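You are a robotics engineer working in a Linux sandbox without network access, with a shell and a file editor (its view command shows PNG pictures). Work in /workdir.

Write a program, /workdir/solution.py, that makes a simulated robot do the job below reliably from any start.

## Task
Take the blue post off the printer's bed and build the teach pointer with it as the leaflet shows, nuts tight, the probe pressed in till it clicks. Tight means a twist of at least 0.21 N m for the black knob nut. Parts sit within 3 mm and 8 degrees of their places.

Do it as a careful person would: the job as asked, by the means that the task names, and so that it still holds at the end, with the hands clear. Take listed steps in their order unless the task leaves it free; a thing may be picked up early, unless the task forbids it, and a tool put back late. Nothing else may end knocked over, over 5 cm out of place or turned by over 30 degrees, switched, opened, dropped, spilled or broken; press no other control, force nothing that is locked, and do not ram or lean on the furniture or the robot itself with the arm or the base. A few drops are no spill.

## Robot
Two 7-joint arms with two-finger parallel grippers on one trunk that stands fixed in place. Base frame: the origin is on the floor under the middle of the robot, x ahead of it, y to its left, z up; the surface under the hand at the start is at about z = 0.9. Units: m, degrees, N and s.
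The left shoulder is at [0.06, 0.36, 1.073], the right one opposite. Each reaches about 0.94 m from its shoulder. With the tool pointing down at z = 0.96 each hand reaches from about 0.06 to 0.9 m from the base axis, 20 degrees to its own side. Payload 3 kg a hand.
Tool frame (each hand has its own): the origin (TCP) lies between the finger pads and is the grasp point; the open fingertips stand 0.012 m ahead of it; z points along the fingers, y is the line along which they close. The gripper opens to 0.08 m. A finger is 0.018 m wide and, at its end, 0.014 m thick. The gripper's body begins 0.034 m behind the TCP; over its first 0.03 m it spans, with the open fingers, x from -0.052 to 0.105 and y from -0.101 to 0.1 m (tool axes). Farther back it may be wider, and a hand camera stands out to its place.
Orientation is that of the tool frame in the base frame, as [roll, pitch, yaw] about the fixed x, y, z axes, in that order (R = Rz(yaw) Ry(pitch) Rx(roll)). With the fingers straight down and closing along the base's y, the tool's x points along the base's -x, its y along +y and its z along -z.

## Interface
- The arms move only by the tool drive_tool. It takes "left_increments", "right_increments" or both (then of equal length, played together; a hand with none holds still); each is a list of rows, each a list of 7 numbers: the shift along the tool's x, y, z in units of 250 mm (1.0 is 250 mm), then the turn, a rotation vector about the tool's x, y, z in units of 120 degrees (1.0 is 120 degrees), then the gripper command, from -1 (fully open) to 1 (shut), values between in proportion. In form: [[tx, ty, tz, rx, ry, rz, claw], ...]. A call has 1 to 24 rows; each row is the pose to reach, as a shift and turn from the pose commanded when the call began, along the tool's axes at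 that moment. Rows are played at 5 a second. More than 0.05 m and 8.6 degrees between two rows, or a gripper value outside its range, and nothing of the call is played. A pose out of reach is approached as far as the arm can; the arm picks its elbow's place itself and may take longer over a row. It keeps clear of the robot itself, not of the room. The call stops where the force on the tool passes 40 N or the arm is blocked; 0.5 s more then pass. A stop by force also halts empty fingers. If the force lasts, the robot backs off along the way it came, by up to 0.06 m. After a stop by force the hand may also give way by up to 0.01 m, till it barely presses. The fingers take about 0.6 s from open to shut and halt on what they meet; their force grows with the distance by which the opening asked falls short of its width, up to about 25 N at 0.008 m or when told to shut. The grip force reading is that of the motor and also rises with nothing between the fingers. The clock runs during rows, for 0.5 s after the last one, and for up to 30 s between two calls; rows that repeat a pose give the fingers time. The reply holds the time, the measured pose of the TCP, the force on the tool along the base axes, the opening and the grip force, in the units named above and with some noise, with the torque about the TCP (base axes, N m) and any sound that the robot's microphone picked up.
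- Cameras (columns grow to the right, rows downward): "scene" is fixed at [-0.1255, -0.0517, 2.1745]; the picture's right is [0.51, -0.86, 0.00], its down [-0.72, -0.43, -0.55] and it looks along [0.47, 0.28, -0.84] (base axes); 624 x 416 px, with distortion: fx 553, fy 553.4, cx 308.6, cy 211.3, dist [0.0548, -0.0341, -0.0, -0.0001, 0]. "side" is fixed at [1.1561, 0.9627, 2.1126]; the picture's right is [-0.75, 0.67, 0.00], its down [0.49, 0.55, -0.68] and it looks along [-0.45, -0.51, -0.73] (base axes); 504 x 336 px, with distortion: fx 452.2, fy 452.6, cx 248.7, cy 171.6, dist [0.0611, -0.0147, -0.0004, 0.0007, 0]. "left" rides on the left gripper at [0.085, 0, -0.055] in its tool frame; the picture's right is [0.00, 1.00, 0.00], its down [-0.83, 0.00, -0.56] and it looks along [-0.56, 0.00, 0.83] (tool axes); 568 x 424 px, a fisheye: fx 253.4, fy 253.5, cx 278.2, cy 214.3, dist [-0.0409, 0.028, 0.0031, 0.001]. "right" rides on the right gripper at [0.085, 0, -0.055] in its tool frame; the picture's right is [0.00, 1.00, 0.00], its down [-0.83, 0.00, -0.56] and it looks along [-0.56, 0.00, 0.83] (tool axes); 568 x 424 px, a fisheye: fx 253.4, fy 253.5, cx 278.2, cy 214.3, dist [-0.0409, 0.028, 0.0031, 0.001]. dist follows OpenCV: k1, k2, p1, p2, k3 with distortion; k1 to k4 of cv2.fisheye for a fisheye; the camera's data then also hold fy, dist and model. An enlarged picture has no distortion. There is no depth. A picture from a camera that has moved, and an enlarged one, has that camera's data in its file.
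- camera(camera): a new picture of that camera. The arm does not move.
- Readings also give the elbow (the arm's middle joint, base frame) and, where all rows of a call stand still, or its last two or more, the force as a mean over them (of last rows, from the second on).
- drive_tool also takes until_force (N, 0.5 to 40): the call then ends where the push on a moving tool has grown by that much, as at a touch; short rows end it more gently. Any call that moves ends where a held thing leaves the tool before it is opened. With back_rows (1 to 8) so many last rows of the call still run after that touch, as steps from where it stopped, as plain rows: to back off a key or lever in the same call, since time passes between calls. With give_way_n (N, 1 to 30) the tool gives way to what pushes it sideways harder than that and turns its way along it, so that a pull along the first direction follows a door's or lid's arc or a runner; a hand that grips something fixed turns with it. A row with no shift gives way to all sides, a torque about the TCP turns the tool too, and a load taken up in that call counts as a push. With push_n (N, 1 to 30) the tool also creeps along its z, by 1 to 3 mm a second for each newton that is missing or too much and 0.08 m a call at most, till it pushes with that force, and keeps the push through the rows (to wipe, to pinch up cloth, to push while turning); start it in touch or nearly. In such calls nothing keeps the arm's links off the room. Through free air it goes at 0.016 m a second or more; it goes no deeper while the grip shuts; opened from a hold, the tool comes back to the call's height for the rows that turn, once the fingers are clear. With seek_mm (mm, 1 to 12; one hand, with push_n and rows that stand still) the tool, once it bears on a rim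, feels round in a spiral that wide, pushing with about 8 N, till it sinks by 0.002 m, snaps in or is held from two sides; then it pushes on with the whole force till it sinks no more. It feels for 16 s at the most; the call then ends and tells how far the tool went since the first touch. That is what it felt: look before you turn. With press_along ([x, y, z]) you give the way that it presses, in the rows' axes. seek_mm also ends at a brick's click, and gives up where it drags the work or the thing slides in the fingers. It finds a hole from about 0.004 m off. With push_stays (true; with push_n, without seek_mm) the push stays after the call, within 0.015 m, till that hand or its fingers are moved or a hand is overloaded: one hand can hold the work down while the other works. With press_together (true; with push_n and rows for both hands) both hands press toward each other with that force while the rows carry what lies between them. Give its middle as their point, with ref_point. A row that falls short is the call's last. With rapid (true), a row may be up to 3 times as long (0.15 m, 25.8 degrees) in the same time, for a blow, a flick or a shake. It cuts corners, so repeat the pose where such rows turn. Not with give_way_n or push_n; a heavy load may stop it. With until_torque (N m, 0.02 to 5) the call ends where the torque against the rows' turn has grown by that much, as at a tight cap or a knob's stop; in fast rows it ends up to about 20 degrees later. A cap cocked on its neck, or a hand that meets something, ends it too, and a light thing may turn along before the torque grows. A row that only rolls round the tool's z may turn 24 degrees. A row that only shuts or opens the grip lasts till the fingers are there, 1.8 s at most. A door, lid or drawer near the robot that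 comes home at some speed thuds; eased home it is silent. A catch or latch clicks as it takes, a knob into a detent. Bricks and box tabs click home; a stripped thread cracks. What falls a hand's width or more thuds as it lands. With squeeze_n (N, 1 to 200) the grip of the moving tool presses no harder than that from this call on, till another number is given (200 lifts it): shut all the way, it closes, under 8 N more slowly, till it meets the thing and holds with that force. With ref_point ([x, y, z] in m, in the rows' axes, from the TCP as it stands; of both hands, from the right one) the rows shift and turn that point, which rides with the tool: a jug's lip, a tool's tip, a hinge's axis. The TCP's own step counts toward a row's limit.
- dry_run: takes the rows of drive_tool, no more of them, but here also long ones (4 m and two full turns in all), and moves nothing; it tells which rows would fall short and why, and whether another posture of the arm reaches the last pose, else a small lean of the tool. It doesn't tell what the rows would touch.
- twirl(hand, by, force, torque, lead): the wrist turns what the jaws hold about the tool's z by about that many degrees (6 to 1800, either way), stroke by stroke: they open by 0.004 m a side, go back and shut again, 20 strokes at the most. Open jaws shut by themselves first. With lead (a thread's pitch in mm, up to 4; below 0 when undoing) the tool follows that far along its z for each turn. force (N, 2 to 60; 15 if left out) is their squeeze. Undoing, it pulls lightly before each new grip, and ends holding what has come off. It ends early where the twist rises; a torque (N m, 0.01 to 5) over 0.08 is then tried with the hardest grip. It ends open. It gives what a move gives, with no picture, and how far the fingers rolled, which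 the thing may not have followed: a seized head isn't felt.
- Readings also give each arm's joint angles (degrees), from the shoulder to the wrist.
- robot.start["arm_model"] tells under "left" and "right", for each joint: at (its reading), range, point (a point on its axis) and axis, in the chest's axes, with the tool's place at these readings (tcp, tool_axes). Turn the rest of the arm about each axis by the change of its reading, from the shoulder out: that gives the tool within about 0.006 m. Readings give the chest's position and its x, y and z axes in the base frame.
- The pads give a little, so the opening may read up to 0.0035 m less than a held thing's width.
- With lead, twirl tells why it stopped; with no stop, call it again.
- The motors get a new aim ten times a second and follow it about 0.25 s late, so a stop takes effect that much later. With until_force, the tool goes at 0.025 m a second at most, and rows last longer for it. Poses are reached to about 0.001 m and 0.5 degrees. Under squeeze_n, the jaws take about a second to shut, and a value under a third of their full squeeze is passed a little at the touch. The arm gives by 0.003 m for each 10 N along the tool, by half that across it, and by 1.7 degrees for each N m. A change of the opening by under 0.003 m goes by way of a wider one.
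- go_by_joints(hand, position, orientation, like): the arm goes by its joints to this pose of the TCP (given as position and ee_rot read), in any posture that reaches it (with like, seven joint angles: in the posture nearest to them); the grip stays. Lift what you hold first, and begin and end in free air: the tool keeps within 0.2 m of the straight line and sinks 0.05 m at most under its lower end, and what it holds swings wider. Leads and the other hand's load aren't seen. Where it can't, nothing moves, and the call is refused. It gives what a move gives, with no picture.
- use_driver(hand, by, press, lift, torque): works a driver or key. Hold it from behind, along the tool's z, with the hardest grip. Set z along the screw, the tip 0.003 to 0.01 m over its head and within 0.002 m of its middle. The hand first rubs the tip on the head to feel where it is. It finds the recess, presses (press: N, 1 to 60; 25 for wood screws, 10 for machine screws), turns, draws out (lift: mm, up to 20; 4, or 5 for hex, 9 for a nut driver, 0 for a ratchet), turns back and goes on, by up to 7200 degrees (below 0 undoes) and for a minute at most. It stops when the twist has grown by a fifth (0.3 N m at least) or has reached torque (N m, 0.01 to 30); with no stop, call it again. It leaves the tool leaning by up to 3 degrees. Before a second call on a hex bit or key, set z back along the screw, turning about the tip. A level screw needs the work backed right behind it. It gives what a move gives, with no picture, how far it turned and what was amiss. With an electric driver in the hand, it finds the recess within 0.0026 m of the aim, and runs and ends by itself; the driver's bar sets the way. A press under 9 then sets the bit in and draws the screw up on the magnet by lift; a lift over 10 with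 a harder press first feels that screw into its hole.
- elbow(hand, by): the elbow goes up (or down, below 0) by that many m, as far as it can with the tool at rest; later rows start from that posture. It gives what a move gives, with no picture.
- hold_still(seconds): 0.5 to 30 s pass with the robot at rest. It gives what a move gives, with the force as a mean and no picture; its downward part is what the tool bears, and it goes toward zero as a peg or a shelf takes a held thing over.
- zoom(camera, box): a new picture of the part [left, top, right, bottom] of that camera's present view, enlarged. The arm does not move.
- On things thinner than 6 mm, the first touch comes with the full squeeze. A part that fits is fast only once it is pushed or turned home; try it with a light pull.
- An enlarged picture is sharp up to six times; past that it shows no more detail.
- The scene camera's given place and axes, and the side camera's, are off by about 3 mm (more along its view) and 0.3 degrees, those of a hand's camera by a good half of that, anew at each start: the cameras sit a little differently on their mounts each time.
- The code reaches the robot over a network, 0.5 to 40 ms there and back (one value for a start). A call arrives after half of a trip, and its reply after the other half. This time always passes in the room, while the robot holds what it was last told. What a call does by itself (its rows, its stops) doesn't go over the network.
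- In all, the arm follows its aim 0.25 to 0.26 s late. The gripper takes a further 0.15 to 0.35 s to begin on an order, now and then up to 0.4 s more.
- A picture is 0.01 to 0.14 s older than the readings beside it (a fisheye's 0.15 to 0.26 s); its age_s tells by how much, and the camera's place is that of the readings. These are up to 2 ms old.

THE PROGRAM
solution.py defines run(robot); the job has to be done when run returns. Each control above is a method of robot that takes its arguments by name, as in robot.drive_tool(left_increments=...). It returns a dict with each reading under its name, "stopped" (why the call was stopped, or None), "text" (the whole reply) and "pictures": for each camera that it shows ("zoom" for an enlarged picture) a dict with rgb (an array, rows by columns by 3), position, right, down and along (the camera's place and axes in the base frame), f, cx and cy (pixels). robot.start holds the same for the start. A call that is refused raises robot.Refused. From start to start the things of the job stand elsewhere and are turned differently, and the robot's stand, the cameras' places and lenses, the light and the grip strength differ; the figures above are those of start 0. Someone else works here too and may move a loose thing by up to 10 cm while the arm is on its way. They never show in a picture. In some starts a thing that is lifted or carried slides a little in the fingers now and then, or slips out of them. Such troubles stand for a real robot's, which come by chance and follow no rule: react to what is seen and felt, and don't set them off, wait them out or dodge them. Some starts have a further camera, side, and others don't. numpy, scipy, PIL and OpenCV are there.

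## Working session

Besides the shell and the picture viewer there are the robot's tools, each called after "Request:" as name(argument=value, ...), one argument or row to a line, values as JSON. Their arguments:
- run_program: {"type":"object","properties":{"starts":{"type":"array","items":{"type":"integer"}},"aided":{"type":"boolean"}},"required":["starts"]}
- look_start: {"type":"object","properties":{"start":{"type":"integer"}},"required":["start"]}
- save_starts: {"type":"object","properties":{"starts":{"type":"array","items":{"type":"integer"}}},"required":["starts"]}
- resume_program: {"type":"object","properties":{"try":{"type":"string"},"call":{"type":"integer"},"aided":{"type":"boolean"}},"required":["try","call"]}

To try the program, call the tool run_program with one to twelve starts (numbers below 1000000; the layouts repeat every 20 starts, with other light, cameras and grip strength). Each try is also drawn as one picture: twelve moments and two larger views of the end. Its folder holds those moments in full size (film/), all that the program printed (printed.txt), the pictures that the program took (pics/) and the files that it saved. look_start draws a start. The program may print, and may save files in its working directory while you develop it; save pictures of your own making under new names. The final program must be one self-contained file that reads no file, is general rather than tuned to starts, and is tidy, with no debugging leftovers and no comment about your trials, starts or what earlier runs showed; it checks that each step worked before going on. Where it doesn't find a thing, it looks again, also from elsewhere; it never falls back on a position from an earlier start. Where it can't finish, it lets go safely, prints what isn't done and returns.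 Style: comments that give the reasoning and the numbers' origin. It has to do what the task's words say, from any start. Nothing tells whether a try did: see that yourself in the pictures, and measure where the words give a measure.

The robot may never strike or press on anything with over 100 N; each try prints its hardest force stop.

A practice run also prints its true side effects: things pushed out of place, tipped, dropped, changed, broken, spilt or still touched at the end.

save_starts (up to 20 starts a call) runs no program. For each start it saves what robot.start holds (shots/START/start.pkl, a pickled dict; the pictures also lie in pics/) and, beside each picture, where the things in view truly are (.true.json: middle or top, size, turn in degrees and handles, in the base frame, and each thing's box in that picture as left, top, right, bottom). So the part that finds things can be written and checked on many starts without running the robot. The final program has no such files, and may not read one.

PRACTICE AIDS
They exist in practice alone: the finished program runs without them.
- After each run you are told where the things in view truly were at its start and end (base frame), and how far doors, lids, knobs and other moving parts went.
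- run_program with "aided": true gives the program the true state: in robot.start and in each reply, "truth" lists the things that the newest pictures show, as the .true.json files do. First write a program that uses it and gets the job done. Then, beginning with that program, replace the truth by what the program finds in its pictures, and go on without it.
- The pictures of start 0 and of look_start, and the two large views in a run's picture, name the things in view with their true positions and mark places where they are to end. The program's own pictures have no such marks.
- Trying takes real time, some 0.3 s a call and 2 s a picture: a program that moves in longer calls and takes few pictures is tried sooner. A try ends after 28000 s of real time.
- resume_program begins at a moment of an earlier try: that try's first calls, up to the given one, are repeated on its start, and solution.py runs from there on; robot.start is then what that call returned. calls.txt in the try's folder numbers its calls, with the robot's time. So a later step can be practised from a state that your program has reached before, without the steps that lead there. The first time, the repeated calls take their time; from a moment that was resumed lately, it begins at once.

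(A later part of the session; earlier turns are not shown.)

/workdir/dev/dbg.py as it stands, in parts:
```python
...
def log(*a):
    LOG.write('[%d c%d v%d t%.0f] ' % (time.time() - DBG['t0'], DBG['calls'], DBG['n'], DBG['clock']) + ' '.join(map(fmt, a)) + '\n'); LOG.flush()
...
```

Request:
run_program(
  starts=[0,2,3,4,6,7,8,9,11,12,15,19],
  aided=true,
)

```text
start 0: the program ran to its end; ended at 1207 s after 678 calls; force stops 0; side effects: none; picture: runs/035_start0/film.png
truly, at the start (base frame, m): blue printed part middle [0.719, 0.168, 1.058], turned 127.0 degrees; pin adapter middle [0.3, 0.32, 0.915], turned -70.0 degrees; clamp yoke middle [0.385, 0.29, 0.919], turned -90.0 degrees; grip collar middle [0.401, -0.015, 0.93], turned -117.0 degrees; nose cap middle [0.314, 0.24, 0.923], turned 18.0 degrees; tip guard middle [0.263, 0.039, 0.927], turned 73.0 degrees; black knob nut middle [0.423, -0.146, 0.909], turned -101.0 degrees; black knob nut middle [0.221, 0.256, 0.911], turned 71.0 degrees; steel probe middle [0.38, -0.075, 0.93], turned -90.0 degrees; print key middle [0.604, -0.107, 1.061], slid to -0.0 (shut 0.0, open 0.003); stop key middle [0.604, -0.144, 1.061], slid to -0.0 (shut 0.0, open 0.003); head cable chain middle [0.71, 0.209, 1.22], slid to 0.0 (shut 0.0, open 0.055); heat key middle [0.604, -0.107, 1.03], slid to -0.0 (shut 0.0, open 0.003); feed key middle [0.604, -0.144, 1.03], slid to -0.0 (shut 0.0, open 0.003); bed key middle [0.604, -0.107, 0.999], slid to -0.0 (shut 0.0, open 0.003); home key middle [0.604, -0.144, 0.999], slid to -0.0 (shut 0.0, open 0.003)
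truly, at the end (base frame, m): blue printed part middle [0.351, 0.133, 1.011], turned 23.0 degrees; pin adapter middle [0.35, 0.133, 0.941], turned -97.0 degrees; clamp yoke middle [0.351, 0.133, 0.977], turned -97.0 degrees; grip collar middle [0.404, -0.007, 0.93], turned -117.0 degrees; nose cap middle [0.294, 0.267, 0.923], turned 19.0 degrees; tip guard middle [0.266, 0.047, 0.927], turned 73.0 degrees; black knob nut middle [0.343, 0.075, 0.992], turned -166.0 degrees; black knob nut middle [0.221, 0.256, 0.911], turned 71.0 degrees; steel probe middle [0.383, -0.067, 0.93], turned -90.0 degrees; pointer leaflet middle [0.349, 0.622, 1.033], turned -90.0 degrees
truly, parts that move: print key slides from 0 (shut) to 3 (open) mm: -0 at the start, -0 to -0 on the way, -0 at the end; stop key slides from 0 (shut) to 3 (open) mm: -0 at the start, -0 to -0 on the way, -0 at the end; head cable chain slides from 0 (shut) to 55 (open) mm: 0 at the start, 0 to 0 on the way, 0 at the end; heat key slides from 0 (shut) to 3 (open) mm: -0 at the start, -0 to -0 on the way, -0 at the end; feed key slides from 0 (shut) to 3 (open) mm: -0 at the start, -0 to -0 on the way, -0 at the end; bed key slides from 0 (shut) to 3 (open) mm: -0 at the start, -0 to -0 on the way, -0 at the end; home key slides from 0 (shut) to 3 (open) mm: -0 at the start, -0 to -0 on the way, -0 at the end; printer gantry slides from 0 (shut) to 168 (open) mm: 0.1 at the start, 0.1 to 0.1 on the way, 0.1 at the end
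Trouble: the fingers met something on the way in
Trouble: the blue post slipped out of the fingers
Trouble: the right arm did not get to [0.36 0.05 1.11]: stopped (right hand): the held thing left the tool; the commanded pose is now the measured one
Trouble: no camera gets a view of [0.28 0.4  0.91]
Trouble: no camera gets a view of [0.28 0.4  0.91]
Trouble: no camera gets a view of [0.53 0.41 0.91]
Trouble: no camera gets a view of [0.53 0.41 0.91]
Trouble: no camera gets a view of [0.28 0.4  0.91]
Trouble: no camera gets a view of [0.28 0.4  0.91]
Trouble: no camera gets a view of [0.28 0.4  0.91]
Trouble: no camera gets a view of [0.28 0.4  0.91]
Not done: the knob nut is not built in; the collar is not built in; the cap is not built in; the probe is not built in; the guard is not built in

start 2: the program ran to its end; ended at 1550 s after 783 calls; force stops 0; side effects: none; picture: runs/035_start2/film.png
truly, at the start (base frame, m): blue printed part middle [0.785, -0.051, 1.058], turned 54.0 degrees; pin adapter middle [0.35, 0.12, 0.915], turned -70.0 degrees; clamp yoke middle [0.435, 0.09, 0.919], turned -90.0 degrees; grip collar middle [0.364, -0.219, 0.93], turned -118.0 degrees; nose cap middle [0.345, 0.04, 0.923], turned -90.0 degrees; tip guard middle [0.507, -0.265, 0.923], turned 125.0 degrees; black knob nut middle [0.514, -0.184, 0.909], turned 178.0 degrees; black knob nut middle [0.504, -0.135, 0.909], turned -138.0 degrees; steel probe middle [0.43, -0.275, 0.93], turned -90.0 degrees; print key middle [0.668, -0.324, 1.061], slid to -0.0 (shut 0.0, open 0.003); stop key middle [0.668, -0.361, 1.061], slid to -0.0 (shut 0.0, open 0.003); heat key middle [0.668, -0.324, 1.03], slid to -0.0 (shut 0.0, open 0.003); feed key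 middle [0.668, -0.361, 1.03], slid to -0.0 (shut 0.0, open 0.003); bed key middle [0.668, -0.324, 0.999], slid to -0.0 (shut 0.0, open 0.003); home key middle [0.668, -0.361, 0.999], slid to -0.0 (shut 0.0, open 0.003); printer power switch middle [0.666, -0.324, 0.967], turned to 14.0 degrees (shut -14.0, open 14.0)
truly, at the end (base frame, m): blue printed part middle [0.399, -0.071, 1.011], turned -91.0 degrees; pin adapter middle [0.398, -0.071, 0.941], turned -91.0 degrees; clamp yoke middle [0.399, -0.071, 0.977], turned -92.0 degrees; grip collar middle [0.364, -0.218, 0.93], turned -118.0 degrees; nose cap middle [0.334, 0.145, 0.923], turned -15.0 degrees; tip guard middle [0.507, -0.265, 0.923], turned 125.0 degrees; black knob nut middle [0.396, -0.129, 0.992], turned 94.0 degrees; black knob nut middle [0.417, 0.028, 0.913], turned 96.0 degrees; steel probe middle [0.43, -0.274, 0.93], turned -90.0 degrees; pointer leaflet middle [0.378, 0.428, 1.033], turned -91.0 degrees; bed adhesive spray trigger middle [0.57, 0.669, 1.08], turned to -0.0 degrees (shut 0.0, open 20.0)
truly, parts that move: print key slides from 0 (shut) to 3 (open) mm: -0 at the start, -0 to -0 on the way, -0 at the end; stop key slides from 0 (shut) to 3 (open) mm: -0 at the start, -0 to -0 on the way, -0 at the end; heat key slides from 0 (shut) to 3 (open) mm: -0 at the start, -0 to -0 on the way, -0 at the end; feed key slides from 0 (shut) to 3 (open) mm: -0 at the start, -0 to -0 on the way, -0 at the end; bed key slides from 0 (shut) to 3 (open) mm: -0 at the start, -0 to -0 on the way, -0 at the end; home key slides from 0 (shut) to 3 (open) mm: -0 at the start, -0 to -0 on the way, -0 at the end; printer power switch turns from -14 (shut) to 14 (open) degrees: 14 at the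 start, 14 to 14 on the way, 14 at the end; head cable chain slides from 0 (shut) to 55 (open) mm: 0 at the start, 0 to 0 on the way, 0 at the end
Trouble: there is no room for the hand at the knob nut
Trouble: the knob nut cannot be gripped where it is
Trouble: the knob nut cannot be gripped where it is
Trouble: the knob nut cannot be gripped where it is
Trouble: the knob nut cannot be gripped where it is
Trouble: the knob nut cannot be gripped where it is
Trouble: the knob nut cannot be gripped where it is
Trouble: the knob nut cannot be gripped where it is
Not done: the knob nut is not built in; the collar is not built in; the cap is not built in; the probe is not built in; the guard is not built in

start 3: the program ran to its end; ended at 3112 s after 1790 calls; force stops 0; side effects: none; picture: runs/035_start3/film.png
truly, at the start (base frame, m): blue printed part middle [0.698, 0.121, 1.058], turned 91.0 degrees; pin adapter middle [0.3, 0.293, 0.915], turned 53.0 degrees; clamp yoke middle [0.385, 0.24, 0.919], turned -90.0 degrees; grip collar middle [0.379, -0.213, 0.926], turned 51.0 degrees; nose cap middle [0.307, 0.199, 0.923], turned 21.0 degrees; tip guard middle [0.408, -0.092, 0.927], turned -63.0 degrees; black knob nut middle [0.222, -0.045, 0.911], turned -102.0 degrees; black knob nut middle [0.272, 0.082, 0.913], turned 164.0 degrees; steel probe middle [0.38, -0.125, 0.93], turned -90.0 degrees; head cable chain middle [0.71, 0.159, 1.22], slid to 0.0 (shut 0.0, open 0.055); print key middle [0.604, -0.157, 1.061], slid to -0.0 (shut 0.0, open 0.003); stop key middle [0.604, -0.194, 1.061], slid to -0.0 (shut 0.0, open 0.003); heat key middle [0.604, -0.157, 1.03], slid to -0.0 (shut 0.0, open 0.003); feed key middle [0.604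, -0.194, 1.03], slid to -0.0 (shut 0.0, open 0.003); laptop lid middle [0.677, 0.511, 1.026], turned to 128.1 degrees (shut 0.0, open 135.0); bed key middle [0.604, -0.157, 0.999], slid to -0.0 (shut 0.0, open 0.003)
truly, at the end (base frame, m): blue printed part middle [0.35, 0.081, 1.011], turned -90.0 degrees; pin adapter middle [0.35, 0.08, 0.941], turned -90.0 degrees; clamp yoke middle [0.35, 0.08, 0.977], turned 90.0 degrees; grip collar middle [0.379, -0.213, 0.926], turned 51.0 degrees; nose cap middle [0.307, 0.199, 0.923], turned 21.0 degrees; tip guard middle [0.408, -0.092, 0.927], turned -63.0 degrees; black knob nut middle [0.222, -0.045, 0.911], turned -102.0 degrees; black knob nut middle [0.314, -0.075, 0.913], turned -72.0 degrees; steel probe middle [0.38, -0.125, 0.93], turned -90.0 degrees; pointer leaflet middle [0.328, 0.608, 1.033], turned -87.0 degrees; bed adhesive spray trigger middle [0.52, 0.819, 1.08], turned to -0.0 degrees (shut 0.0, open 20.0)
truly, parts that move: head cable chain slides from 0 (shut) to 55 (open) mm: 0 at the start, 0 to 0 on the way, 0 at the end; print key slides from 0 (shut) to 3 (open) mm: -0 at the start, -0 to -0 on the way, -0 at the end; stop key slides from 0 (shut) to 3 (open) mm: -0 at the start, -0 to -0 on the way, -0 at the end; heat key slides from 0 (shut) to 3 (open) mm: -0 at the start, -0 to -0 on the way, -0 at the end; feed key slides from 0 (shut) to 3 (open) mm: -0 at the start, -0 to -0 on the way, -0 at the end; laptop lid turns from 0 (shut) to 135 (open) degrees: 128.1 at the start, 128.1 to 128.1 on the way, 128.1 at the end; bed key slides from 0 (shut) to 3 (open) mm: -0 at the start, -0 to -0 on the way, -0 at the end; printer gantry slides from 0 (shut) to 168 (open) mm: 0.1 at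 the start, 0.1 to 0.1 on the way, 0.1 at the end
Trouble: the yoke slipped out of the fingers
Not done: the knob nut is not built in; the knob nut is not built in; the collar is not built in; the cap is not built in; the probe is not built in; the guard is not built in

start 4: the program ran to its end; ended at 1756 s after 915 calls; force stops 1, the hardest at 40 N; side effects: none; picture: runs/035_start4/film.png
truly, at the start (base frame, m): blue printed part middle [0.848, 0.067, 1.058], turned 113.0 degrees; pin adapter middle [0.5, 0.22, 0.915], turned -70.0 degrees; clamp yoke middle [0.585, 0.19, 0.919], turned -90.0 degrees; grip collar middle [0.614, -0.286, 0.926], turned 23.0 degrees; nose cap middle [0.665, 0.231, 0.919], turned -56.0 degrees; tip guard middle [0.661, -0.086, 0.923], turned -178.0 degrees; black knob nut middle [0.535, -0.142, 0.913], turned 68.0 degrees; black knob nut middle [0.649, 0.03, 0.911], turned 139.0 degrees; steel probe middle [0.58, -0.175, 0.93], turned -90.0 degrees; print key middle [0.795, -0.212, 1.061], slid to -0.0 (shut 0.0, open 0.003); stop key middle [0.796, -0.249, 1.061], slid to -0.0 (shut 0.0, open 0.003); pointer leaflet middle [0.539, 0.561, 1.033], turned -93.0 degrees; heat key middle [0.795, -0.212, 1.03], slid to -0.0 (shut 0.0, open 0.003); printed gear middle [0.7, 0.4, 0.908], turned -90.0 degrees; feed key middle [0.796, -0.249, 1.03], slid to -0.0 (shut 0.0, open 0.003); printed test cube middle [0.735, 0.31, 0.91], turned 21.0 degrees
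truly, at the end (base frame, m): blue printed part middle [0.52, 0.053, 1.013], turned -8.0 degrees; pin adapter middle [0.517, 0.053, 0.943], turned -128.0 degrees; clamp yoke middle [0.518, 0.053, 0.98], turned -129.0 degrees; grip collar middle [0.614, -0.286, 0.926], turned 23.0 degrees; nose cap middle [0.665, 0.231, 0.919], turned -56.0 degrees; tip guard middle [0.661, -0.086, 0.923], turned -178.0 degrees; black knob nut middle [0.555, 0.099, 0.995], turned -61.0 degrees; black knob nut middle [0.647, 0.031, 0.911], turned 136.0 degrees; steel probe middle [0.575, -0.175, 0.93], turned -94.0 degrees; pointer leaflet middle [0.539, 0.561, 1.033], turned -93.0 degrees
truly, parts that move: print key slides from 0 (shut) to 3 (open) mm: -0 at the start, -0 to -0 on the way, -0 at the end; stop key slides from 0 (shut) to 3 (open) mm: -0 at the start, -0 to -0 on the way, -0 at the end; heat key slides from 0 (shut) to 3 (open) mm: -0 at the start, -0 to -0 on the way, -0 at the end; feed key slides from 0 (shut) to 3 (open) mm: -0 at the start, -0 to -0 on the way, -0 at the end; head cable chain slides from 0 (shut) to 55 (open) mm: 0 at the start, 0 to 0 on the way, 0 at the end; laptop lid turns from 0 (shut) to 135 (open) degrees: 128.1 at the start, 128.1 to 128.1 on the way, 128.1 at the end; print bed slides from 0 (shut) to 170 (open) mm: 170 at the start, 170 to 170 on the way, 170 at the end; home key slides from 0 (shut) to 3 (open) mm: -0 at the start, -0 to -0 on the way, -0 at the end
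Trouble: no camera gets a view of [0.73 0.31 0.91]
Trouble: no camera gets a view of [0.73 0.31 0.91]
Trouble: the nut has not got tight
Trouble: the pin adapter was not found
Trouble: the right arm did not get to [0.57 0.03 1.07]: None
Trouble: the pin adapter was not found
Trouble: the pin adapter was not found
Trouble: the pin adapter was not found
Trouble: the pin adapter was not found
Trouble: the pin adapter was not found
Trouble: the pin adapter was not found
Not done: the pin adapter is not built in; the blue post is not built in; the yoke is not built in; the knob nut is not built in; the knob nut is not built in; the collar is not built in; the cap is not built in; the probe is not built in; the guard is not built in

start 6: the program ran to its end; ended at 2639 s after 1475 calls; force stops 0; side effects: none; picture: runs/035_start6/film.png
truly, at the start (base frame, m): blue printed part middle [0.833, 0.064, 1.058], turned 143.0 degrees; pin adapter middle [0.387, 0.241, 0.915], turned -36.0 degrees; clamp yoke middle [0.485, 0.19, 0.919], turned -90.0 degrees; grip collar middle [0.42, -0.087, 0.93], turned 172.0 degrees; nose cap middle [0.57, 0.069, 0.919], turned -145.0 degrees; tip guard middle [0.522, -0.24, 0.923], turned -54.0 degrees; black knob nut middle [0.371, 0.082, 0.913], turned 110.0 degrees; black knob nut middle [0.416, -0.287, 0.909], turned 68.0 degrees; steel probe middle [0.48, -0.175, 0.93], turned -90.0 degrees; print key middle [0.704, -0.207, 1.061], slid to -0.0 (shut 0.0, open 0.003); stop key middle [0.704, -0.244, 1.061], slid to -0.0 (shut 0.0, open 0.003); heat key middle [0.704, -0.207, 1.03], slid to -0.0 (shut 0.0, open 0.003); feed key middle [0.704, -0.244, 1.03], slid to -0.0 (shut 0.0, open 0.003);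 bed key middle [0.704, -0.207, 0.999], slid to -0.0 (shut 0.0, open 0.003); home key middle [0.704, -0.244, 0.999], slid to -0.0 (shut 0.0, open 0.003); printer power switch middle [0.702, -0.207, 0.967], turned to 14.0 degrees (shut -14.0, open 14.0)
truly, at the end (base frame, m): blue printed part middle [0.453, 0.022, 1.011], turned 28.0 degrees; pin adapter middle [0.454, 0.022, 0.941], turned -92.0 degrees; clamp yoke middle [0.453, 0.022, 0.977], turned 88.0 degrees; grip collar middle [0.421, -0.086, 0.93], turned 172.0 degrees; nose cap middle [0.57, 0.069, 0.919], turned -145.0 degrees; tip guard middle [0.522, -0.24, 0.923], turned -54.0 degrees; black knob nut middle [0.451, -0.036, 0.992], turned 134.0 degrees; black knob nut middle [0.427, -0.023, 0.927], turned -147.0 degrees; steel probe middle [0.481, -0.174, 0.93], turned -90.0 degrees; pointer leaflet middle [0.422, 0.559, 1.033], turned -90.0 degrees
truly, parts that move: print key slides from 0 (shut) to 3 (open) mm: -0 at the start, -0 to -0 on the way, -0 at the end; stop key slides from 0 (shut) to 3 (open) mm: -0 at the start, -0 to -0 on the way, -0 at the end; heat key slides from 0 (shut) to 3 (open) mm: -0 at the start, -0 to -0 on the way, -0 at the end; feed key slides from 0 (shut) to 3 (open) mm: -0 at the start, -0 to -0 on the way, -0 at the end; bed key slides from 0 (shut) to 3 (open) mm: -0 at the start, -0 to -0 on the way, -0 at the end; home key slides from 0 (shut) to 3 (open) mm: -0 at the start, -0 to -0 on the way, -0 at the end; printer power switch turns from -14 (shut) to 14 (open) degrees: 14 at the start, 14 to 14 on the way, 14 at the end; laptop lid turns from 0 (shut) to 135 (open) degrees: 128.1 at the start, 128.1 to 128.1 on the way, 128.1 at the end
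Trouble: the yoke slipped out of the fingers
Trouble: the left arm did not get to [0.52 0.03 1.1 ]: stopped (left hand): the held thing left the tool; the commanded pose is now the measured one
Trouble: the knob nut was not found
Trouble: the knob nut is not where it was
Trouble: the nut has not got tight
Trouble: the knob nut was not found
Trouble: the knob nut is not where it was
Trouble: the knob nut was not found
Trouble: no camera gets a view of [0.63 0.31 0.91]
Trouble: the knob nut was not found
Trouble: the knob nut cannot be gripped where it is
Trouble: no camera gets a view of [0.63 0.3  0.91]
Trouble: no camera gets a view of [0.63 0.3  0.91]
Not done: the knob nut is not built in; the collar is not built in; the cap is not built in; the probe is not built in; the guard is not built in

start 7: the program ran to its end; ended at 1145 s after 629 calls; force stops 0; side effects: none; picture: runs/035_start7/film.png
truly, at the start (base frame, m): blue printed part middle [0.696, 0.087, 1.058], turned -90.0 degrees; pin adapter middle [0.3, 0.27, 0.915], turned -70.0 degrees; clamp yoke middle [0.385, 0.24, 0.919], turned -90.0 degrees; grip collar middle [0.366, -0.042, 0.93], turned -95.0 degrees; nose cap middle [0.465, 0.164, 0.919], turned -128.0 degrees; tip guard middle [0.461, -0.002, 0.923], turned -38.0 degrees; black knob nut middle [0.261, 0.079, 0.913], turned 162.0 degrees; black knob nut middle [0.426, 0.065, 0.913], turned 79.0 degrees; steel probe middle [0.38, -0.125, 0.93], turned -90.0 degrees; stop key middle [0.604, -0.193, 1.061], slid to -0.0 (shut 0.0, open 0.003); feed key middle [0.604, -0.193, 1.03], slid to -0.0 (shut 0.0, open 0.003); print key middle [0.604, -0.157, 1.061], slid to -0.0 (shut 0.0, open 0.003); home key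 middle [0.604, -0.193, 0.999], slid to -0.0 (shut 0.0, open 0.003); bench scale tare button middle [0.649, -0.405, 0.919], slid to -0.0 (shut 0.0, open 0.002); bench scale middle [0.735, -0.35, 0.909], turned -90.0 degrees; heat key middle [0.604, -0.157, 1.03], slid to -0.0 (shut 0.0, open 0.003)
truly, at the end (base frame, m): blue printed part middle [0.346, 0.08, 1.011], turned 33.0 degrees; pin adapter middle [0.346, 0.079, 0.941], turned -87.0 degrees; clamp yoke middle [0.346, 0.079, 0.977], turned 93.0 degrees; grip collar middle [0.346, 0.08, 1.008], turned -61.0 degrees; nose cap middle [0.346, 0.08, 1.075], turned -109.0 degrees; tip guard middle [0.346, 0.079, 1.118], turned -19.0 degrees; black knob nut middle [0.343, 0.137, 0.992], turned 88.0 degrees; black knob nut middle [0.349, 0.022, 0.992], turned -62.0 degrees; steel probe middle [0.346, 0.08, 1.111], turned -42.0 degrees; pointer leaflet middle [0.329, 0.612, 1.033], turned -91.0 degrees; bed adhesive spray trigger middle [0.52, 0.819, 1.08], turned to -0.0 degrees (shut 0.0, open 20.0)
truly, parts that move: stop key slides from 0 (shut) to 3 (open) mm: -0 at the start, -0 to -0 on the way, -0 at the end; feed key slides from 0 (shut) to 3 (open) mm: -0 at the start, -0 to -0 on the way, -0 at the end; print key slides from 0 (shut) to 3 (open) mm: -0 at the start, -0 to -0 on the way, -0 at the end; home key slides from 0 (shut) to 3 (open) mm: -0 at the start, -0 to -0 on the way, -0 at the end; bench scale tare button slides from 0 (shut) to 2 (open) mm: -0 at the start, -0 to -0 on the way, -0 at the end; heat key slides from 0 (shut) to 3 (open) mm: -0 at the start, -0 to -0 on the way, -0 at the end; head cable chain slides from 0 (shut) to 55 (open) mm: 0 at the start, 0 to 0 on the way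, 0 at the end; printer gantry slides from 0 (shut) to 168 (open) mm: 0 at the start, 0 to 0 on the way, 0 at the end
Trouble: there is no room for the hand at the blue post
The teach pointer is built.

start 8: the program ran to its end; ended at 1150 s after 649 calls; force stops 0; side effects: none; picture: runs/035_start8/film.png
truly, at the start (base frame, m): blue printed part middle [0.866, 0.01, 1.058], turned -162.0 degrees; pin adapter middle [0.5, 0.22, 0.915], turned -70.0 degrees; clamp yoke middle [0.585, 0.19, 0.919], turned -90.0 degrees; grip collar middle [0.544, -0.121, 0.93], turned 100.0 degrees; nose cap middle [0.495, 0.14, 0.923], turned -90.0 degrees; tip guard middle [0.47, -0.019, 0.927], turned -60.0 degrees; black knob nut middle [0.665, -0.208, 0.909], turned -180.0 degrees; black knob nut middle [0.608, -0.263, 0.909], turned -13.0 degrees; steel probe middle [0.58, -0.175, 0.93], turned -90.0 degrees; head cable chain middle [0.91, 0.109, 1.22], slid to 0.0 (shut 0.0, open 0.055); printed test cube middle [0.735, 0.31, 0.91], turned 21.0 degrees; printed gear middle [0.7, 0.4, 0.908], turned -90.0 degrees; pointer leaflet middle [0.55, 0.547, 1.033], turned -90.0 degrees; hex key middle [0.7, 0.14, 0.902], turned -78.0 degrees; laptop lid middle [0.877, 0.461, 1.026], turned to 128.1 degrees (shut 0.0, open 135.0); print key middle [0.804, -0.207, 1.061], slid to -0.0 (shut 0.0, open 0.003)
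truly, at the end (base frame, m): blue printed part middle [0.549, 0.031, 1.011], turned 148.0 degrees; pin adapter middle [0.549, 0.032, 0.941], turned -93.0 degrees; clamp yoke middle [0.549, 0.032, 0.977], turned -93.0 degrees; grip collar middle [0.549, 0.031, 1.008], turned 126.0 degrees; nose cap middle [0.549, 0.031, 1.075], turned -79.0 degrees; tip guard middle [0.549, 0.031, 1.118], turned -63.0 degrees; black knob nut middle [0.552, 0.089, 0.992], turned 49.0 degrees; black knob nut middle [0.546, -0.027, 0.992], turned 10.0 degrees; steel probe middle [0.549, 0.031, 1.111], turned -49.0 degrees; pointer leaflet middle [0.55, 0.547, 1.033], turned -90.0 degrees
truly, parts that move: head cable chain slides from 0 (shut) to 55 (open) mm: 0 at the start, 0 to 0 on the way, 0 at the end; laptop lid turns from 0 (shut) to 135 (open) degrees: 128.1 at the start, 128.1 to 128.1 on the way, 128.1 at the end; print key slides from 0 (shut) to 3 (open) mm: -0 at the start, -0 to -0 on the way, -0 at the end; printer gantry slides from 0 (shut) to 168 (open) mm: 0.1 at the start, 0.1 to 0.1 on the way, 0.1 at the end; heat key slides from 0 (shut) to 3 (open) mm: -0 at the start, -0 to -0 on the way, -0 at the end; print bed slides from 0 (shut) to 170 (open) mm: 170 at the start, 170 to 170 on the way, 170 at the end; stop key slides from 0 (shut) to 3 (open) mm: -0 at the start, -0 to -0 on the way, -0 at the end; feed key slides from 0 (shut) to 3 (open) mm: -0 at the start, -0 to -0 on the way, -0 at the end
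The teach pointer is built.

start 9: the program ran to its end; ended at 1578 s after 757 calls; force stops 0; side effects: none; picture: runs/035_start9/film.png
truly, at the start (base frame, m): blue printed part middle [0.696, -0.013, 1.058], turned -90.0 degrees; pin adapter middle [0.319, -0.152, 0.915], turned -17.0 degrees; clamp yoke middle [0.385, 0.14, 0.919], turned -90.0 degrees; grip collar middle [0.409, -0.154, 0.93], turned -117.0 degrees; nose cap middle [0.464, 0.202, 0.919], turned 71.0 degrees; tip guard middle [0.424, -0.291, 0.923], turned -147.0 degrees; black knob nut middle [0.302, -0.293, 0.91], turned 116.0 degrees; black knob nut middle [0.407, -0.35, 0.909], turned 163.0 degrees; steel probe middle [0.38, -0.225, 0.93], turned -90.0 degrees; stop key middle [0.604, -0.293, 1.061], slid to -0.0 (shut 0.0, open 0.003); print key middle [0.604, -0.257, 1.061], slid to -0.0 (shut 0.0, open 0.003); feed key middle [0.604, -0.293, 1.03], slid to -0.0 (shut 0.0, open 0.003); heat key middle [0.604, -0.257, 1.03], slid to -0.0 (shut 0.0, open 0.003); home key middle [0.604, -0.293, 0.999], slid to -0.0 (shut 0.0, open 0.003); bed key middle [0.604, -0.257, 0.999], slid to -0.0 (shut 0.0, open 0.003); filament printer middle [0.755, -0.048, 1.181], turned -90.0 degrees
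truly, at the end (base frame, m): blue printed part middle [0.361, 0.026, 1.016], turned 42.0 degrees; pin adapter middle [0.362, 0.031, 0.946], turned -78.0 degrees; clamp yoke middle [0.362, 0.029, 0.982], turned 102.0 degrees; grip collar middle [0.411, -0.154, 0.93], turned -117.0 degrees; nose cap middle [0.464, 0.202, 0.919], turned 71.0 degrees; tip guard middle [0.424, -0.291, 0.923], turned -147.0 degrees; black knob nut middle [0.302, -0.293, 0.91], turned 115.0 degrees; black knob nut middle [0.35, 0.084, 1.001], turned -169.0 degrees; steel probe middle [0.381, -0.225, 0.93], turned -90.0 degrees; pointer leaflet middle [0.331, 0.518, 1.033], turned -90.0 degrees; bed adhesive spray middle [0.53, 0.69, 1.012], turned -70.0 degrees
truly, parts that move: stop key slides from 0 (shut) to 3 (open) mm: -0 at the start, -0 to -0 on the way, -0 at the end; print key slides from 0 (shut) to 3 (open) mm: -0 at the start, -0 to -0 on the way, -0 at the end; feed key slides from 0 (shut) to 3 (open) mm: -0 at the start, -0 to -0 on the way, -0 at the end; heat key slides from 0 (shut) to 3 (open) mm: -0 at the start, -0 to -0 on the way, -0 at the end; home key slides from 0 (shut) to 3 (open) mm: -0 at the start, -0 to -0 on the way, -0 at the end; bed key slides from 0 (shut) to 3 (open) mm: -0 at the start, -0 to -0 on the way, -0 at the end; head cable chain slides from 0 (shut) to 55 (open) mm: 0 at the start, 0 to 0 on the way, 0 at the end; printer gantry slides from 0 (shut) to 168 (open) mm: 0 at the start, 0 to 0 on the way, 0 at the end
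Trouble: the nut has not got tight
Trouble: the pin adapter was not found
Trouble: the right arm did not get to [0.36 0.   1.07]: None
Trouble: the right arm did not get to [0.36 0.01 1.07]: None
Trouble: the pin adapter was not found
Trouble: the pin adapter was not found
Trouble: the pin adapter was not found
Trouble: the pin adapter was not found
Trouble: the pin adapter was not found
Not done: the pin adapter is not built in; the blue post is not built in; the yoke is not built in; the knob nut is not built in; the knob nut is not built in; the collar is not built in; the cap is not built in; the probe is not built in; the guard is not built in

start 11: the program ran to its end; ended at 1414 s after 783 calls; force stops 0; side effects: none; picture: runs/035_start11/film.png
truly, at the start (base frame, m): blue printed part middle [0.701, 0.031, 1.058], turned 85.0 degrees; pin adapter middle [0.328, 0.173, 0.915], turned 103.0 degrees; clamp yoke middle [0.435, 0.14, 0.919], turned -90.0 degrees; grip collar middle [0.421, -0.171, 0.93], turned -80.0 degrees; nose cap middle [0.344, 0.268, 0.919], turned -170.0 degrees; tip guard middle [0.505, -0.096, 0.923], turned -152.0 degrees; black knob nut middle [0.458, -0.342, 0.909], turned 114.0 degrees; black knob nut middle [0.377, -0.363, 0.909], turned -164.0 degrees; steel probe middle [0.43, -0.225, 0.93], turned -90.0 degrees; head cable chain middle [0.76, 0.059, 1.22], slid to 0.0 (shut 0.0, open 0.055); print key middle [0.654, -0.257, 1.061], slid to -0.0 (shut 0.0, open 0.003); stop key middle [0.654, -0.294, 1.061], slid to -0.0 (shut 0.0, open 0.003); heat key middle [0.654, -0.257, 1.03], slid to -0.0 (shut 0.0, open 0.003); feed key middle [0.654, -0.294, 1.03], slid to -0.0 (shut 0.0, open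 0.003); printer gantry middle [0.808, -0.02, 1.219], slid to 0.0001 (shut 0.0, open 0.168); hex key middle [0.55, 0.09, 0.902], turned -78.0 degrees
truly, at the end (base frame, m): blue printed part middle [0.396, -0.015, 1.011], turned -89.0 degrees; pin adapter middle [0.395, -0.014, 0.941], turned -89.0 degrees; clamp yoke middle [0.395, -0.015, 0.977], turned -88.0 degrees; grip collar middle [0.395, -0.015, 1.008], turned -94.0 degrees; nose cap middle [0.396, -0.014, 1.075], turned -154.0 degrees; tip guard middle [0.396, -0.015, 1.118], turned -136.0 degrees; black knob nut middle [0.394, 0.044, 0.992], turned -173.0 degrees; black knob nut middle [0.396, -0.072, 0.992], turned -114.0 degrees; steel probe middle [0.396, -0.015, 1.111], turned -119.0 degrees; pointer leaflet middle [0.396, 0.515, 1.033], turned -89.0 degrees; bed adhesive spray trigger middle [0.57, 0.719, 1.08], turned to -0.0 degrees (shut 0.0, open 20.0)
truly, parts that move: head cable chain slides from 0 (shut) to 55 (open) mm: 0 at the start, 0 to 0 on the way, 0 at the end; print key slides from 0 (shut) to 3 (open) mm: -0 at the start, -0 to -0 on the way, -0 at the end; stop key slides from 0 (shut) to 3 (open) mm: -0 at the start, -0 to -0 on the way, -0 at the end; heat key slides from 0 (shut) to 3 (open) mm: -0 at the start, -0 to -0 on the way, -0 at the end; feed key slides from 0 (shut) to 3 (open) mm: -0 at the start, -0 to -0 on the way, -0 at the end; printer gantry slides from 0 (shut) to 168 (open) mm: 0.1 at the start, 0.1 to 0.1 on the way, 0.1 at the end; print bed slides from 0 (shut) to 170 (open) mm: 170 at the start, 170 to 170 on the way, 170 at the end; bed key slides from 0 (shut) to 3 (open) mm: -0 at the start, -0 to -0 on the way, -0 at the end
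Trouble: the blue post did not come up with the fingers
Trouble: the yoke slipped out of the fingers
Trouble: the nut has not got tight
Trouble: there is no room for the hand at the knob nut
The teach pointer is built.

start 12: the program ran to its end; ended at 1375 s after 786 calls; force stops 0; side effects: none; picture: runs/035_start12/film.png
truly, at the start (base frame, m): blue printed part middle [0.688, 0.087, 1.058], turned -76.0 degrees; pin adapter middle [0.28, 0.229, 0.915], turned 92.0 degrees; clamp yoke middle [0.385, 0.19, 0.919], turned -90.0 degrees; grip collar middle [0.299, -0.316, 0.926], turned -152.0 degrees; nose cap middle [0.295, 0.14, 0.923], turned -90.0 degrees; tip guard middle [0.422, -0.213, 0.927], turned -116.0 degrees; black knob nut middle [0.426, 0.064, 0.913], turned -11.0 degrees; black knob nut middle [0.222, -0.087, 0.911], turned 111.0 degrees; steel probe middle [0.38, -0.175, 0.93], turned -90.0 degrees; print key middle [0.604, -0.207, 1.061], slid to -0.0 (shut 0.0, open 0.003); stop key middle [0.604, -0.243, 1.061], slid to -0.0 (shut 0.0, open 0.003); heat key middle [0.604, -0.207, 1.03], slid to -0.0 (shut 0.0, open 0.003); feed key middle [0.604, -0.243, 1.03], slid to -0.0 (shut 0.0, open 0.003); bed key middle [0.604, -0.207, 0.999], slid to -0.0 (shut 0.0, open 0.003); home key middle [0.604, -0.243, 0.999], slid to -0.0 (shut 0.0, open 0.003); head cable chain middle [0.71, 0.109, 1.22], slid to 0.0 (shut 0.0, open 0.055)
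truly, at the end (base frame, m): blue printed part middle [0.339, 0.029, 1.011], turned 141.0 degrees; pin adapter middle [0.339, 0.029, 0.941], turned -99.0 degrees; clamp yoke middle [0.339, 0.029, 0.977], turned 81.0 degrees; grip collar middle [0.339, 0.029, 1.008], turned -159.0 degrees; nose cap middle [0.338, 0.029, 1.075], turned -100.0 degrees; tip guard middle [0.337, 0.028, 1.118], turned -126.0 degrees; black knob nut middle [0.348, 0.086, 0.992], turned 9.0 degrees; black knob nut middle [0.33, -0.028, 0.992], turned -32.0 degrees; steel probe middle [0.338, 0.029, 1.111], turned -71.0 degrees; pointer leaflet middle [0.347, 0.576, 1.033], turned -90.0 degrees; bed adhesive spray trigger middle [0.52, 0.769, 1.08], turned to -0.0 degrees (shut 0.0, open 20.0)
truly, parts that move: print key slides from 0 (shut) to 3 (open) mm: -0 at the start, -0 to -0 on the way, -0 at the end; stop key slides from 0 (shut) to 3 (open) mm: -0 at the start, -0 to -0 on the way, -0 at the end; heat key slides from 0 (shut) to 3 (open) mm: -0 at the start, -0 to -0 on the way, -0 at the end; feed key slides from 0 (shut) to 3 (open) mm: -0 at the start, -0 to -0 on the way, -0 at the end; bed key slides from 0 (shut) to 3 (open) mm: -0 at the start, -0 to -0 on the way, -0 at the end; home key slides from 0 (shut) to 3 (open) mm: -0 at the start, -0 to -0 on the way, -0 at the end; head cable chain slides from 0 (shut) to 55 (open) mm: 0 at the start, 0 to 0 on the way, 0 at the end; laptop lid turns from 0 (shut) to 135 (open) degrees: 128.1 at the start, 128.1 to 128.1 on the way, 128.1 at the end
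Trouble: no camera gets a view of [0.53 0.3  0.91]
Trouble: no camera gets a view of [0.53 0.3  0.91]
Trouble: no camera gets a view of [0.53 0.3  0.91]
The teach pointer is built.

start 15: the program ran to its end; ended at 1600 s after 870 calls; force stops 0; side effects: none; picture: runs/035_start15/film.png
truly, at the start (base frame, m): blue printed part middle [0.662, 0.105, 1.058], turned -132.0 degrees; pin adapter middle [0.293, 0.328, 0.915], turned 116.0 degrees; clamp yoke middle [0.385, 0.29, 0.919], turned -90.0 degrees; grip collar middle [0.372, -0.021, 0.93], turned -104.0 degrees; nose cap middle [0.295, 0.24, 0.923], turned -90.0 degrees; tip guard middle [0.261, -0.089, 0.927], turned 171.0 degrees; black knob nut middle [0.353, -0.152, 0.909], turned 145.0 degrees; black knob nut middle [0.256, 0.054, 0.913], turned 108.0 degrees; steel probe middle [0.38, -0.075, 0.93], turned -90.0 degrees; head cable chain middle [0.71, 0.209, 1.22], slid to 0.0 (shut 0.0, open 0.055); print key middle [0.604, -0.107, 1.061], slid to -0.0 (shut 0.0, open 0.003); stop key middle [0.604, -0.143, 1.061], slid to -0.0 (shut 0.0, open 0.003); heat key middle [0.604, -0.107, 1.03], slid to -0.0 (shut 0.0, open 0.003); feed key middle [0.604, -0.143, 1.03], slid to -0.0 (shut 0.0, open 0.003); bed key middle [0.604, -0.107, 0.999], slid to -0.0 (shut 0.0, open 0.003); loaded blue spool middle [0.755, 0.028, 1.43], turned 0.0 degrees
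truly, at the end (base frame, m): blue printed part middle [0.353, 0.151, 1.011], turned 29.0 degrees; pin adapter middle [0.353, 0.15, 0.941], turned -92.0 degrees; clamp yoke middle [0.353, 0.15, 0.977], turned -91.0 degrees; grip collar middle [0.353, 0.15, 1.008], turned -61.0 degrees; nose cap middle [0.353, 0.151, 1.075], turned -137.0 degrees; tip guard middle [0.353, 0.151, 1.118], turned -175.0 degrees; black knob nut middle [0.351, 0.092, 0.992], turned 169.0 degrees; black knob nut middle [0.355, 0.208, 0.992], turned -164.0 degrees; steel probe middle [0.353, 0.151, 1.112], turned -77.0 degrees; pointer leaflet middle [0.332, 0.635, 1.033], turned -86.0 degrees
truly, parts that move: head cable chain slides from 0 (shut) to 55 (open) mm: 0 at the start, 0 to 0 on the way, 0 at the end; print key slides from 0 (shut) to 3 (open) mm: -0 at the start, -0 to -0 on the way, -0 at the end; stop key slides from 0 (shut) to 3 (open) mm: -0 at the start, -0 to -0 on the way, -0 at the end; heat key slides from 0 (shut) to 3 (open) mm: -0 at the start, -0 to -0 on the way, -0 at the end; feed key slides from 0 (shut) to 3 (open) mm: -0 at the start, -0 to -0 on the way, -0 at the end; bed key slides from 0 (shut) to 3 (open) mm: -0 at the start, -0 to -0 on the way, -0 at the end; printer gantry slides from 0 (shut) to 168 (open) mm: 0.1 at the start, 0.1 to 0.1 on the way, 0.1 at the end; laptop lid turns from 0 (shut) to 135 (open) degrees: 128.1 at the start, 128.1 to 128.1 on the way, 128.1 at the end
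Trouble: the nut has not got tight
Trouble: the nut has not got tight
Trouble: the knob nut is not where it was
Trouble: the right arm refused: it found no way there; nothing moved
The teach pointer is built.

start 19: the program ran to its end; ended at 1409 s after 811 calls; force stops 0; side effects: none; picture: runs/035_start19/film.png
truly, at the start (base frame, m): blue printed part middle [0.862, -0.007, 1.058], turned 130.0 degrees; pin adapter middle [0.5, 0.22, 0.915], turned -70.0 degrees; clamp yoke middle [0.585, 0.19, 0.919], turned -90.0 degrees; grip collar middle [0.58, -0.105, 0.93], turned -90.0 degrees; nose cap middle [0.495, 0.14, 0.923], turned -90.0 degrees; tip guard middle [0.467, 0.034, 0.927], turned 10.0 degrees; black knob nut middle [0.423, 0.101, 0.911], turned -116.0 degrees; black knob nut middle [0.577, -0.245, 0.909], turned 150.0 degrees; steel probe middle [0.58, -0.175, 0.93], turned -90.0 degrees; head cable chain middle [0.91, 0.109, 1.22], slid to 0.0 (shut 0.0, open 0.055); print key middle [0.804, -0.207, 1.061], slid to -0.0 (shut 0.0, open 0.003); printed test cube middle [0.735, 0.31, 0.91], turned 21.0 degrees; stop key middle [0.804, -0.244, 1.061], slid to -0.0 (shut 0.0, open 0.003); hex key middle [0.7, 0.14, 0.902], turned -78.0 degrees; printed gear middle [0.7, 0.4, 0.908], turned -90.0 degrees; heat key middle [0.804, -0.207, 1.03], slid to -0.0 (shut 0.0, open 0.003)
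truly, at the end (base frame, m): blue printed part middle [0.557, 0.027, 1.011], turned 153.0 degrees; pin adapter middle [0.557, 0.028, 0.941], turned -87.0 degrees; clamp yoke middle [0.557, 0.028, 0.977], turned -87.0 degrees; grip collar middle [0.581, -0.103, 0.93], turned -90.0 degrees; nose cap middle [0.496, 0.142, 0.923], turned -90.0 degrees; tip guard middle [0.468, 0.036, 0.927], turned 11.0 degrees; black knob nut middle [0.55, 0.075, 0.993], turned -57.0 degrees; black knob nut middle [0.56, -0.029, 0.992], turned 176.0 degrees; steel probe middle [0.581, -0.173, 0.93], turned -90.0 degrees; pointer leaflet middle [0.533, 0.545, 1.033], turned -85.0 degrees
truly, parts that move: head cable chain slides from 0 (shut) to 55 (open) mm: 0 at the start, 0 to 0 on the way, 0 at the end; print key slides from 0 (shut) to 3 (open) mm: -0 at the start, -0 to -0 on the way, -0 at the end; stop key slides from 0 (shut) to 3 (open) mm: -0 at the start, -0 to -0 on the way, -0 at the end; heat key slides from 0 (shut) to 3 (open) mm: -0 at the start, -0 to -0 on the way, -0 at the end; laptop lid turns from 0 (shut) to 135 (open) degrees: 128.1 at the start, 128.1 to 128.1 on the way, 128.1 at the end; print bed slides from 0 (shut) to 170 (open) mm: 170 at the start, 170 to 170 on the way, 170 at the end; feed key slides from 0 (shut) to 3 (open) mm: -0 at the start, -0 to -0 on the way, -0 at the end; home key slides from 0 (shut) to 3 (open) mm: -0 at the start, -0 to -0 on the way, -0 at the end
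Trouble: the knob nut is not where it was
Trouble: the knob nut is not where it was
Trouble: the knob nut is not where it was
Trouble: the knob nut is not where it was
Trouble: the knob nut is not where it was
Trouble: the knob nut is not where it was
Trouble: the knob nut is not where it was
Trouble: the knob nut is not where it was
Not done: the knob nut is not built in; the collar is not built in; the cap is not built in; the probe is not built in; the guard is not built in
```

```bash
cd /workdir; cp -r src old/src4; for n in 0 2 3 4 6 7 8 9 11 12 15 19; do echo $n $(tail -1 runs/035_start$n/log.txt) $(grep -m1 " stroke " runs/035_start$n/log.txt | awk '{print $NF}'); done; grep -h " pull " runs/035_start*/log.txt | sed -E 's/^\[[^]]*\]//; s/  +/ /g' | cut -c1-100
```

```text
0 [2036 c678 v154 t1207] END 24.900
2 [2610 c783 v161 t1550] END 20.800
3 [4668 c1790 v300 t3112] END
4 [2944 c915 v272 t1756] END 21.900
6 [3854 c1475 v393 t2639] END 20.400
7 [2032 c629 v82 t1145] END 22.600
8 [2142 c649 v91 t1150] END 24.900
9 [2802 c757 v215 t1578] END 22.200
11 [2368 c783 v108 t1414] END 24.500
12 [2348 c786 v123 t1375] END 19.900
15 [2914 c869 v130 t1600] END 20.700
19 [2270 c811 v179 t1409] END 24.100
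 pull [ 0.25 -0.33 2.69] [ 0. -0. 3.] [-0.2 0.4 -0.4]
 pull [-2.83 -1.47 0.17] [0. 0. 0.19] [-0.9 0.7 -0.6]
 pull [1.32 0.58 1.41] [ 0. -0. 1.4] [ 0.7 0.2 -0.4]
 pull [-0.14 -0.16 0.18] [ 0. -0. 0.2] [ 0.1 -1. 0.6]
 pull [ 0.07 0.35 -0.16] [0. 0. 0.] [ 3.3 2.9 -0.6]
 pull [-0.14 -0.04 0.11] [0. 0. 0.2] [-0.1 -1.2 -0.8]
 pull [-0.19 -0.01 0.2 ] [0. 0. 0.19] [-0.3 -1. 0.5]
 pull [-0.74 0. 0.07] [0. 0. 0.] [-3.7 -2.5 -0.4]
 pull [-2.06 -0.43 -0.1 ] [0. 0. 0.] [-4.8 -2.9 1.3]
 pull [-0.67 -0.96 0.04] [0. 0. 0.] [ 1.8 -4.3 -1. ]
 pull [-1.74 -0.15 -0.14] [0. 0. 0.] [-3.1 -1.5 0.6]
 pull [-0.52 -0.15 2.73] [ 0. -0. 3.] [ 0.4 0.5 -0.4]
 pull [-0.03 0.51 0.21] [0. 0. 0.2] [-0.2 -0.2 -0.5]
 pull [ 0.81 0.06 -0.12] [0. 0. 0.] [-0.6 -0.6 -0.1]
 pull [-0.21 0.96 0.04] [0. 0. 0.] [-2.9 3.5 -0.5]
 pull [-0.04 0.05 0.37] [0. 0. 0.33] [-1.1 -0.4 -0.2]
 pull [-0.59 0.2 -0.08] [0. 0. 0.] [ 0.4 -0.5 -0.3]
 pull [-0.05 0.43 0. ] [0. 0. 0.] [-0.2 0.4 -0.1]
 pull [-0.07 -0.59 -0.22] [0. 0. 0.] [-0.3 0.3 0.2]
```

```bash
cd /workdir; cat > dev/lg.sh <<'EOF'
#!/bin/sh
# condensed log: lg.sh run from to
sed -E 's/^\[[0-9]+ (c[0-9]+) (v[0-9]+) t[0-9]+\]/\1\2/; s/ q\[.*\]//; s/  +/ /g; s/\[ /[/g; s/(\.[0-9]{2})[0-9]/\1/g; s/the commanded pose is now the measured one//; s/np\.float64//g; s/knob nut/nut/' /workdir/runs/$1/log.txt | grep -v "${4:- stroke False}" | sed -n "${2:-1},${3:-999}p" | cut -c1-150
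EOF
sh dev/lg.sh 035_start4 1 999 XXX | awk '/pick nut/{f=1} f' | head -75
```

```text
c210v48 pick nut True l c2.5 (-12 -173 23) yaw150 lean20
c216v49 hover nut 0.75 (-14.2 -171.9 0.0 y0.1 t0.0) [0.58 -0.6 0. ]
c223v50 in hand nut 0.63 (-13.8 -172.0 13.7 y0.1 t0.1) [-0.06 0.06 0.14 0.08 0.09 -0. ]
c223v50 put nut True l c2.8 (-2 61 101) yaw-45 lean20
c229v51 in hand nut 0.62 (-1.0 60.7 91.1 y164.7 t0.7) [1.52 -0.91 -3.61 -0.45 -0.48 -0. ]
c229v51 seat 0.72 (549.9 29.7 904.0 y-0.1 t0.0)
c231v51 lowered nut 7.93 [-0.9 -0.3 0.4]
c232v51 nut turned [0. 0.4 -2.5] None
c234v51 pull [-0.03 0.51 0.21] [0. 0. 0.2] [-0.2 -0.2 -0.5]
c237v52 in hand nut 0.69 (-1.4 56.5 86.6 y64.5 t0.6) [-1.84 1.14 -2.42 0.16 -0.62 0.03]
c237v52 seat 0.52 (548.3 29.2 904.0 y-0.1 t0.0)
c241v53 in hand nut 0.66 (1.2 58.8 92.8 y164.4 t5.3) [-0.88 0.35 -1.27 -2.32 -4.63 0.18]
c241v53 seat 0.65 (549.8 31.2 904.0 y0.1 t0.0)
c244v54 in hand nut 0.66 (-0.2 59.0 94.6 y164.5 t0.5) [0.28 -0.11 0.08 0.18 -0.17 0.03]
c244v54 seat 0.73 (549.8 32.4 904.0 y-0.1 t0.0)
c246v54 lowered nut 5.93 [0.8 -0.8 0.9]
c247v54 nut turned [0.1 0.1 0.4] None
c248v54 ! drive_tool None ['heard: thud'] thud
c251v55 seated nut 0.03 (1.9 59.3 84.0 y64.8 t0.3)
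c258v57 stand 0.60 (0.5 0.3 0.0 y-0.4 t0.0)
c261v58 seated yoke 0.81 (-0.1 -0.1 67.3 y-0.5 t0.3)
c264v59 seated nut 0.04 (1.3 58.9 84.0 y64.8 t0.3)
c267v60 seated nut 0.06 (1.2 59.0 84.0 y64.8 t0.3)
c270v61 seated nut 0.09 (1.4 58.9 84.0 y64.8 t0.4)
c276v63 measured nut 0.27 (10.5 54.5 77.5 y161.1 t55.9)
c301v72 PRINT Trouble: no camera gets a view of [0.73 0.31 0.91]
c313v74 stand 0.68 (-0.1 0.1 0.0 y-0.0 t0.0)
c316v75 seated yoke 0.81 (-0.2 -0.2 67.6 y-0.0 t0.1)
c323v76 PRINT Trouble: no camera gets a view of [0.73 0.31 0.91]
c332v78 stand 0.59 (-0.0 0.2 0.0 y-0.3 t0.0)
c335v79 seated yoke 0.77 (0.4 -0.5 67.9 y-0.7 t0.4)
c355v87 stock nut 0.33 (37.2 110.3 0.0 y0.0 t0.0)
c368v89 measured nut 0.67 (35.2 113.9 9.0 y0.0 t1.7)
c368v89 pick nut True l c2.5 (35 117 32) yaw-90 lean19
c371v90 hover nut 0.76 (35.1 113.1 9.1 y-0.1 t0.6) [-0.04 -0.77 0.09]
c378v91 in hand nut 0.77 (35.0 111.0 24.2 y0.1 t0.5) [0.57 -1.34 0.67 -0.87 0.06 0.16]
c378v91 put nut True l c2.2 (-3 62 100) yaw-45 lean19
c383v92 in hand nut 0.67 (1.5 58.1 96.1 y44.9 t0.4) [0.16 -0.13 -0.01 -0.35 -0.07 0.03]
c383v92 seat 0.76 (549.9 32.4 904.0 y-0.0 t0.0)
c385v92 lowered nut 5.91 [-0.1 0.3 -0.3]
c386v92 nut turned [-4. 1.2 0.5] None
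c390v93 seated nut 0.76 (0.6 58.7 83.2 y-55.3 t0.3)
c390v93 strokes l c1.7 (-2 62 98) yaw-60 lean33
c394v94 hover nut 0.50 (1.3 58.7 83.5 y-55.3 t0.0) [1.29 0.06 0.02]
c399v94 stroke False 100.00 [-0.08, -0.06, -0.01] [0.4 2.4 0.4] 0.02 21.90
c403v94 stroke False 100.00 [-0.03, -0.04, 0.01] [-3.5 -1.1 0.2] 0.02 22.00
c407v94 stroke False 100.00 [0.26, 0.14, 0.02] [-6.4 0.6 3.7] 0.02 21.90
c411v94 stroke False 100.00 [0.06, 0.08, -0.02] [-7.5 1.9 3.5] 0.02 21.90
c415v94 stroke False 100.00 [0.01, -0.03, -0.01] [-0.6 0. 3. ] 0.02 22.20
c419v94 stroke False 100.00 [0.05, 0.02, -0.03] [-2.9 0.6 0.4] 0.02 21.90
c423v94 stroke False 100.00 [0.11, 0.07, -0.03] [-5.3 5.1 3. ] 0.02 21.60
c427v94 stroke False 100.00 [-0.05, -0.02, 0.0] [-4.3 5.1 2. ] 0.02 21.90
c431v94 stroke False 100.00 [0.11, 0.03, 0.0] [-1.5 6.7 -0.1] 0.02 21.90
c435v94 stroke False 100.00 [0.1, 0.01, -0.02] [-1.9 6.6 1.3] 0.02 22.00
c439v94 stroke False 100.00 [0.13, -0.05, 0.04] [-2.7 12.1 4.1] 0.02 22.20
c443v94 stroke False 100.00 [0.06, -0.07, 0.01] [-1.1 11.7 2.7] 0.02 22.30
c447v94 stroke False 100.00 [0.21, -0.09, 0.06] [1.9 11.6 4.9] 0.02 22.20
c451v94 stroke False 100.00 [0.07, -0.05, 0.02] [1.4 13.1 1.2] 0.02 22.10
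c455v94 stroke False 100.00 [0.04, -0.02, 0.07] [2.4 13.6 3.6] 0.02 21.30
c458v94 ! drive_tool stopped in row 2 (left hand): the force on the tool passed its limit at 40 N (the readings are from after the stop);  [] None
c460v94 PRINT Trouble: the nut has not got tight
c469v96 stand 0.19 (20.0 18.5 0.0 y6.5 t0.0)
c472v97 seated yoke 0.03 (-0.1 0.1 67.9 y0.9 t0.4)
c476v98 seated yoke 0.02 (0.1 -0.0 68.2 y-0.0 t0.0)
c482v99 seated yoke 0.00 (0.2 -0.1 68.1 y-1.0 t0.2)
c485v100 seated blue post 0.04 (0.1 -0.0 38.1 y0.4 t0.2)
c489v101 seated blue post 0.02 (0.1 0.0 37.8 y0.5 t0.5)
c493v102 seated blue post 0.00 (0.1 -0.3 37.8 y0.4 t0.4)
c499v103 seated pin adapter 0.00 (0.0 0.0 26.0 y0.4 t0.0)
c504v104 seated pin adapter 0.00 (-0.1 -0.0 25.9 y0.4 t0.1)
c510v105 seated pin adapter 0.00 (-0.0 -0.0 26.0 y0.4 t0.0)
c515v106 seated pin adapter 0.00 (0.0 -0.0 26.0 y0.4 t0.0)
c520v107 seated pin adapter 0.00 (-0.1 -0.0 25.9 y0.4 t0.1)
c526v108 seated pin adapter 0.00 (-0.1 -0.0 25.9 y0.4 t0.0)
c536v110 measured pin adapter 0.00 (-4.7 -0.8 21.7 y-69.9 t3.6)
```

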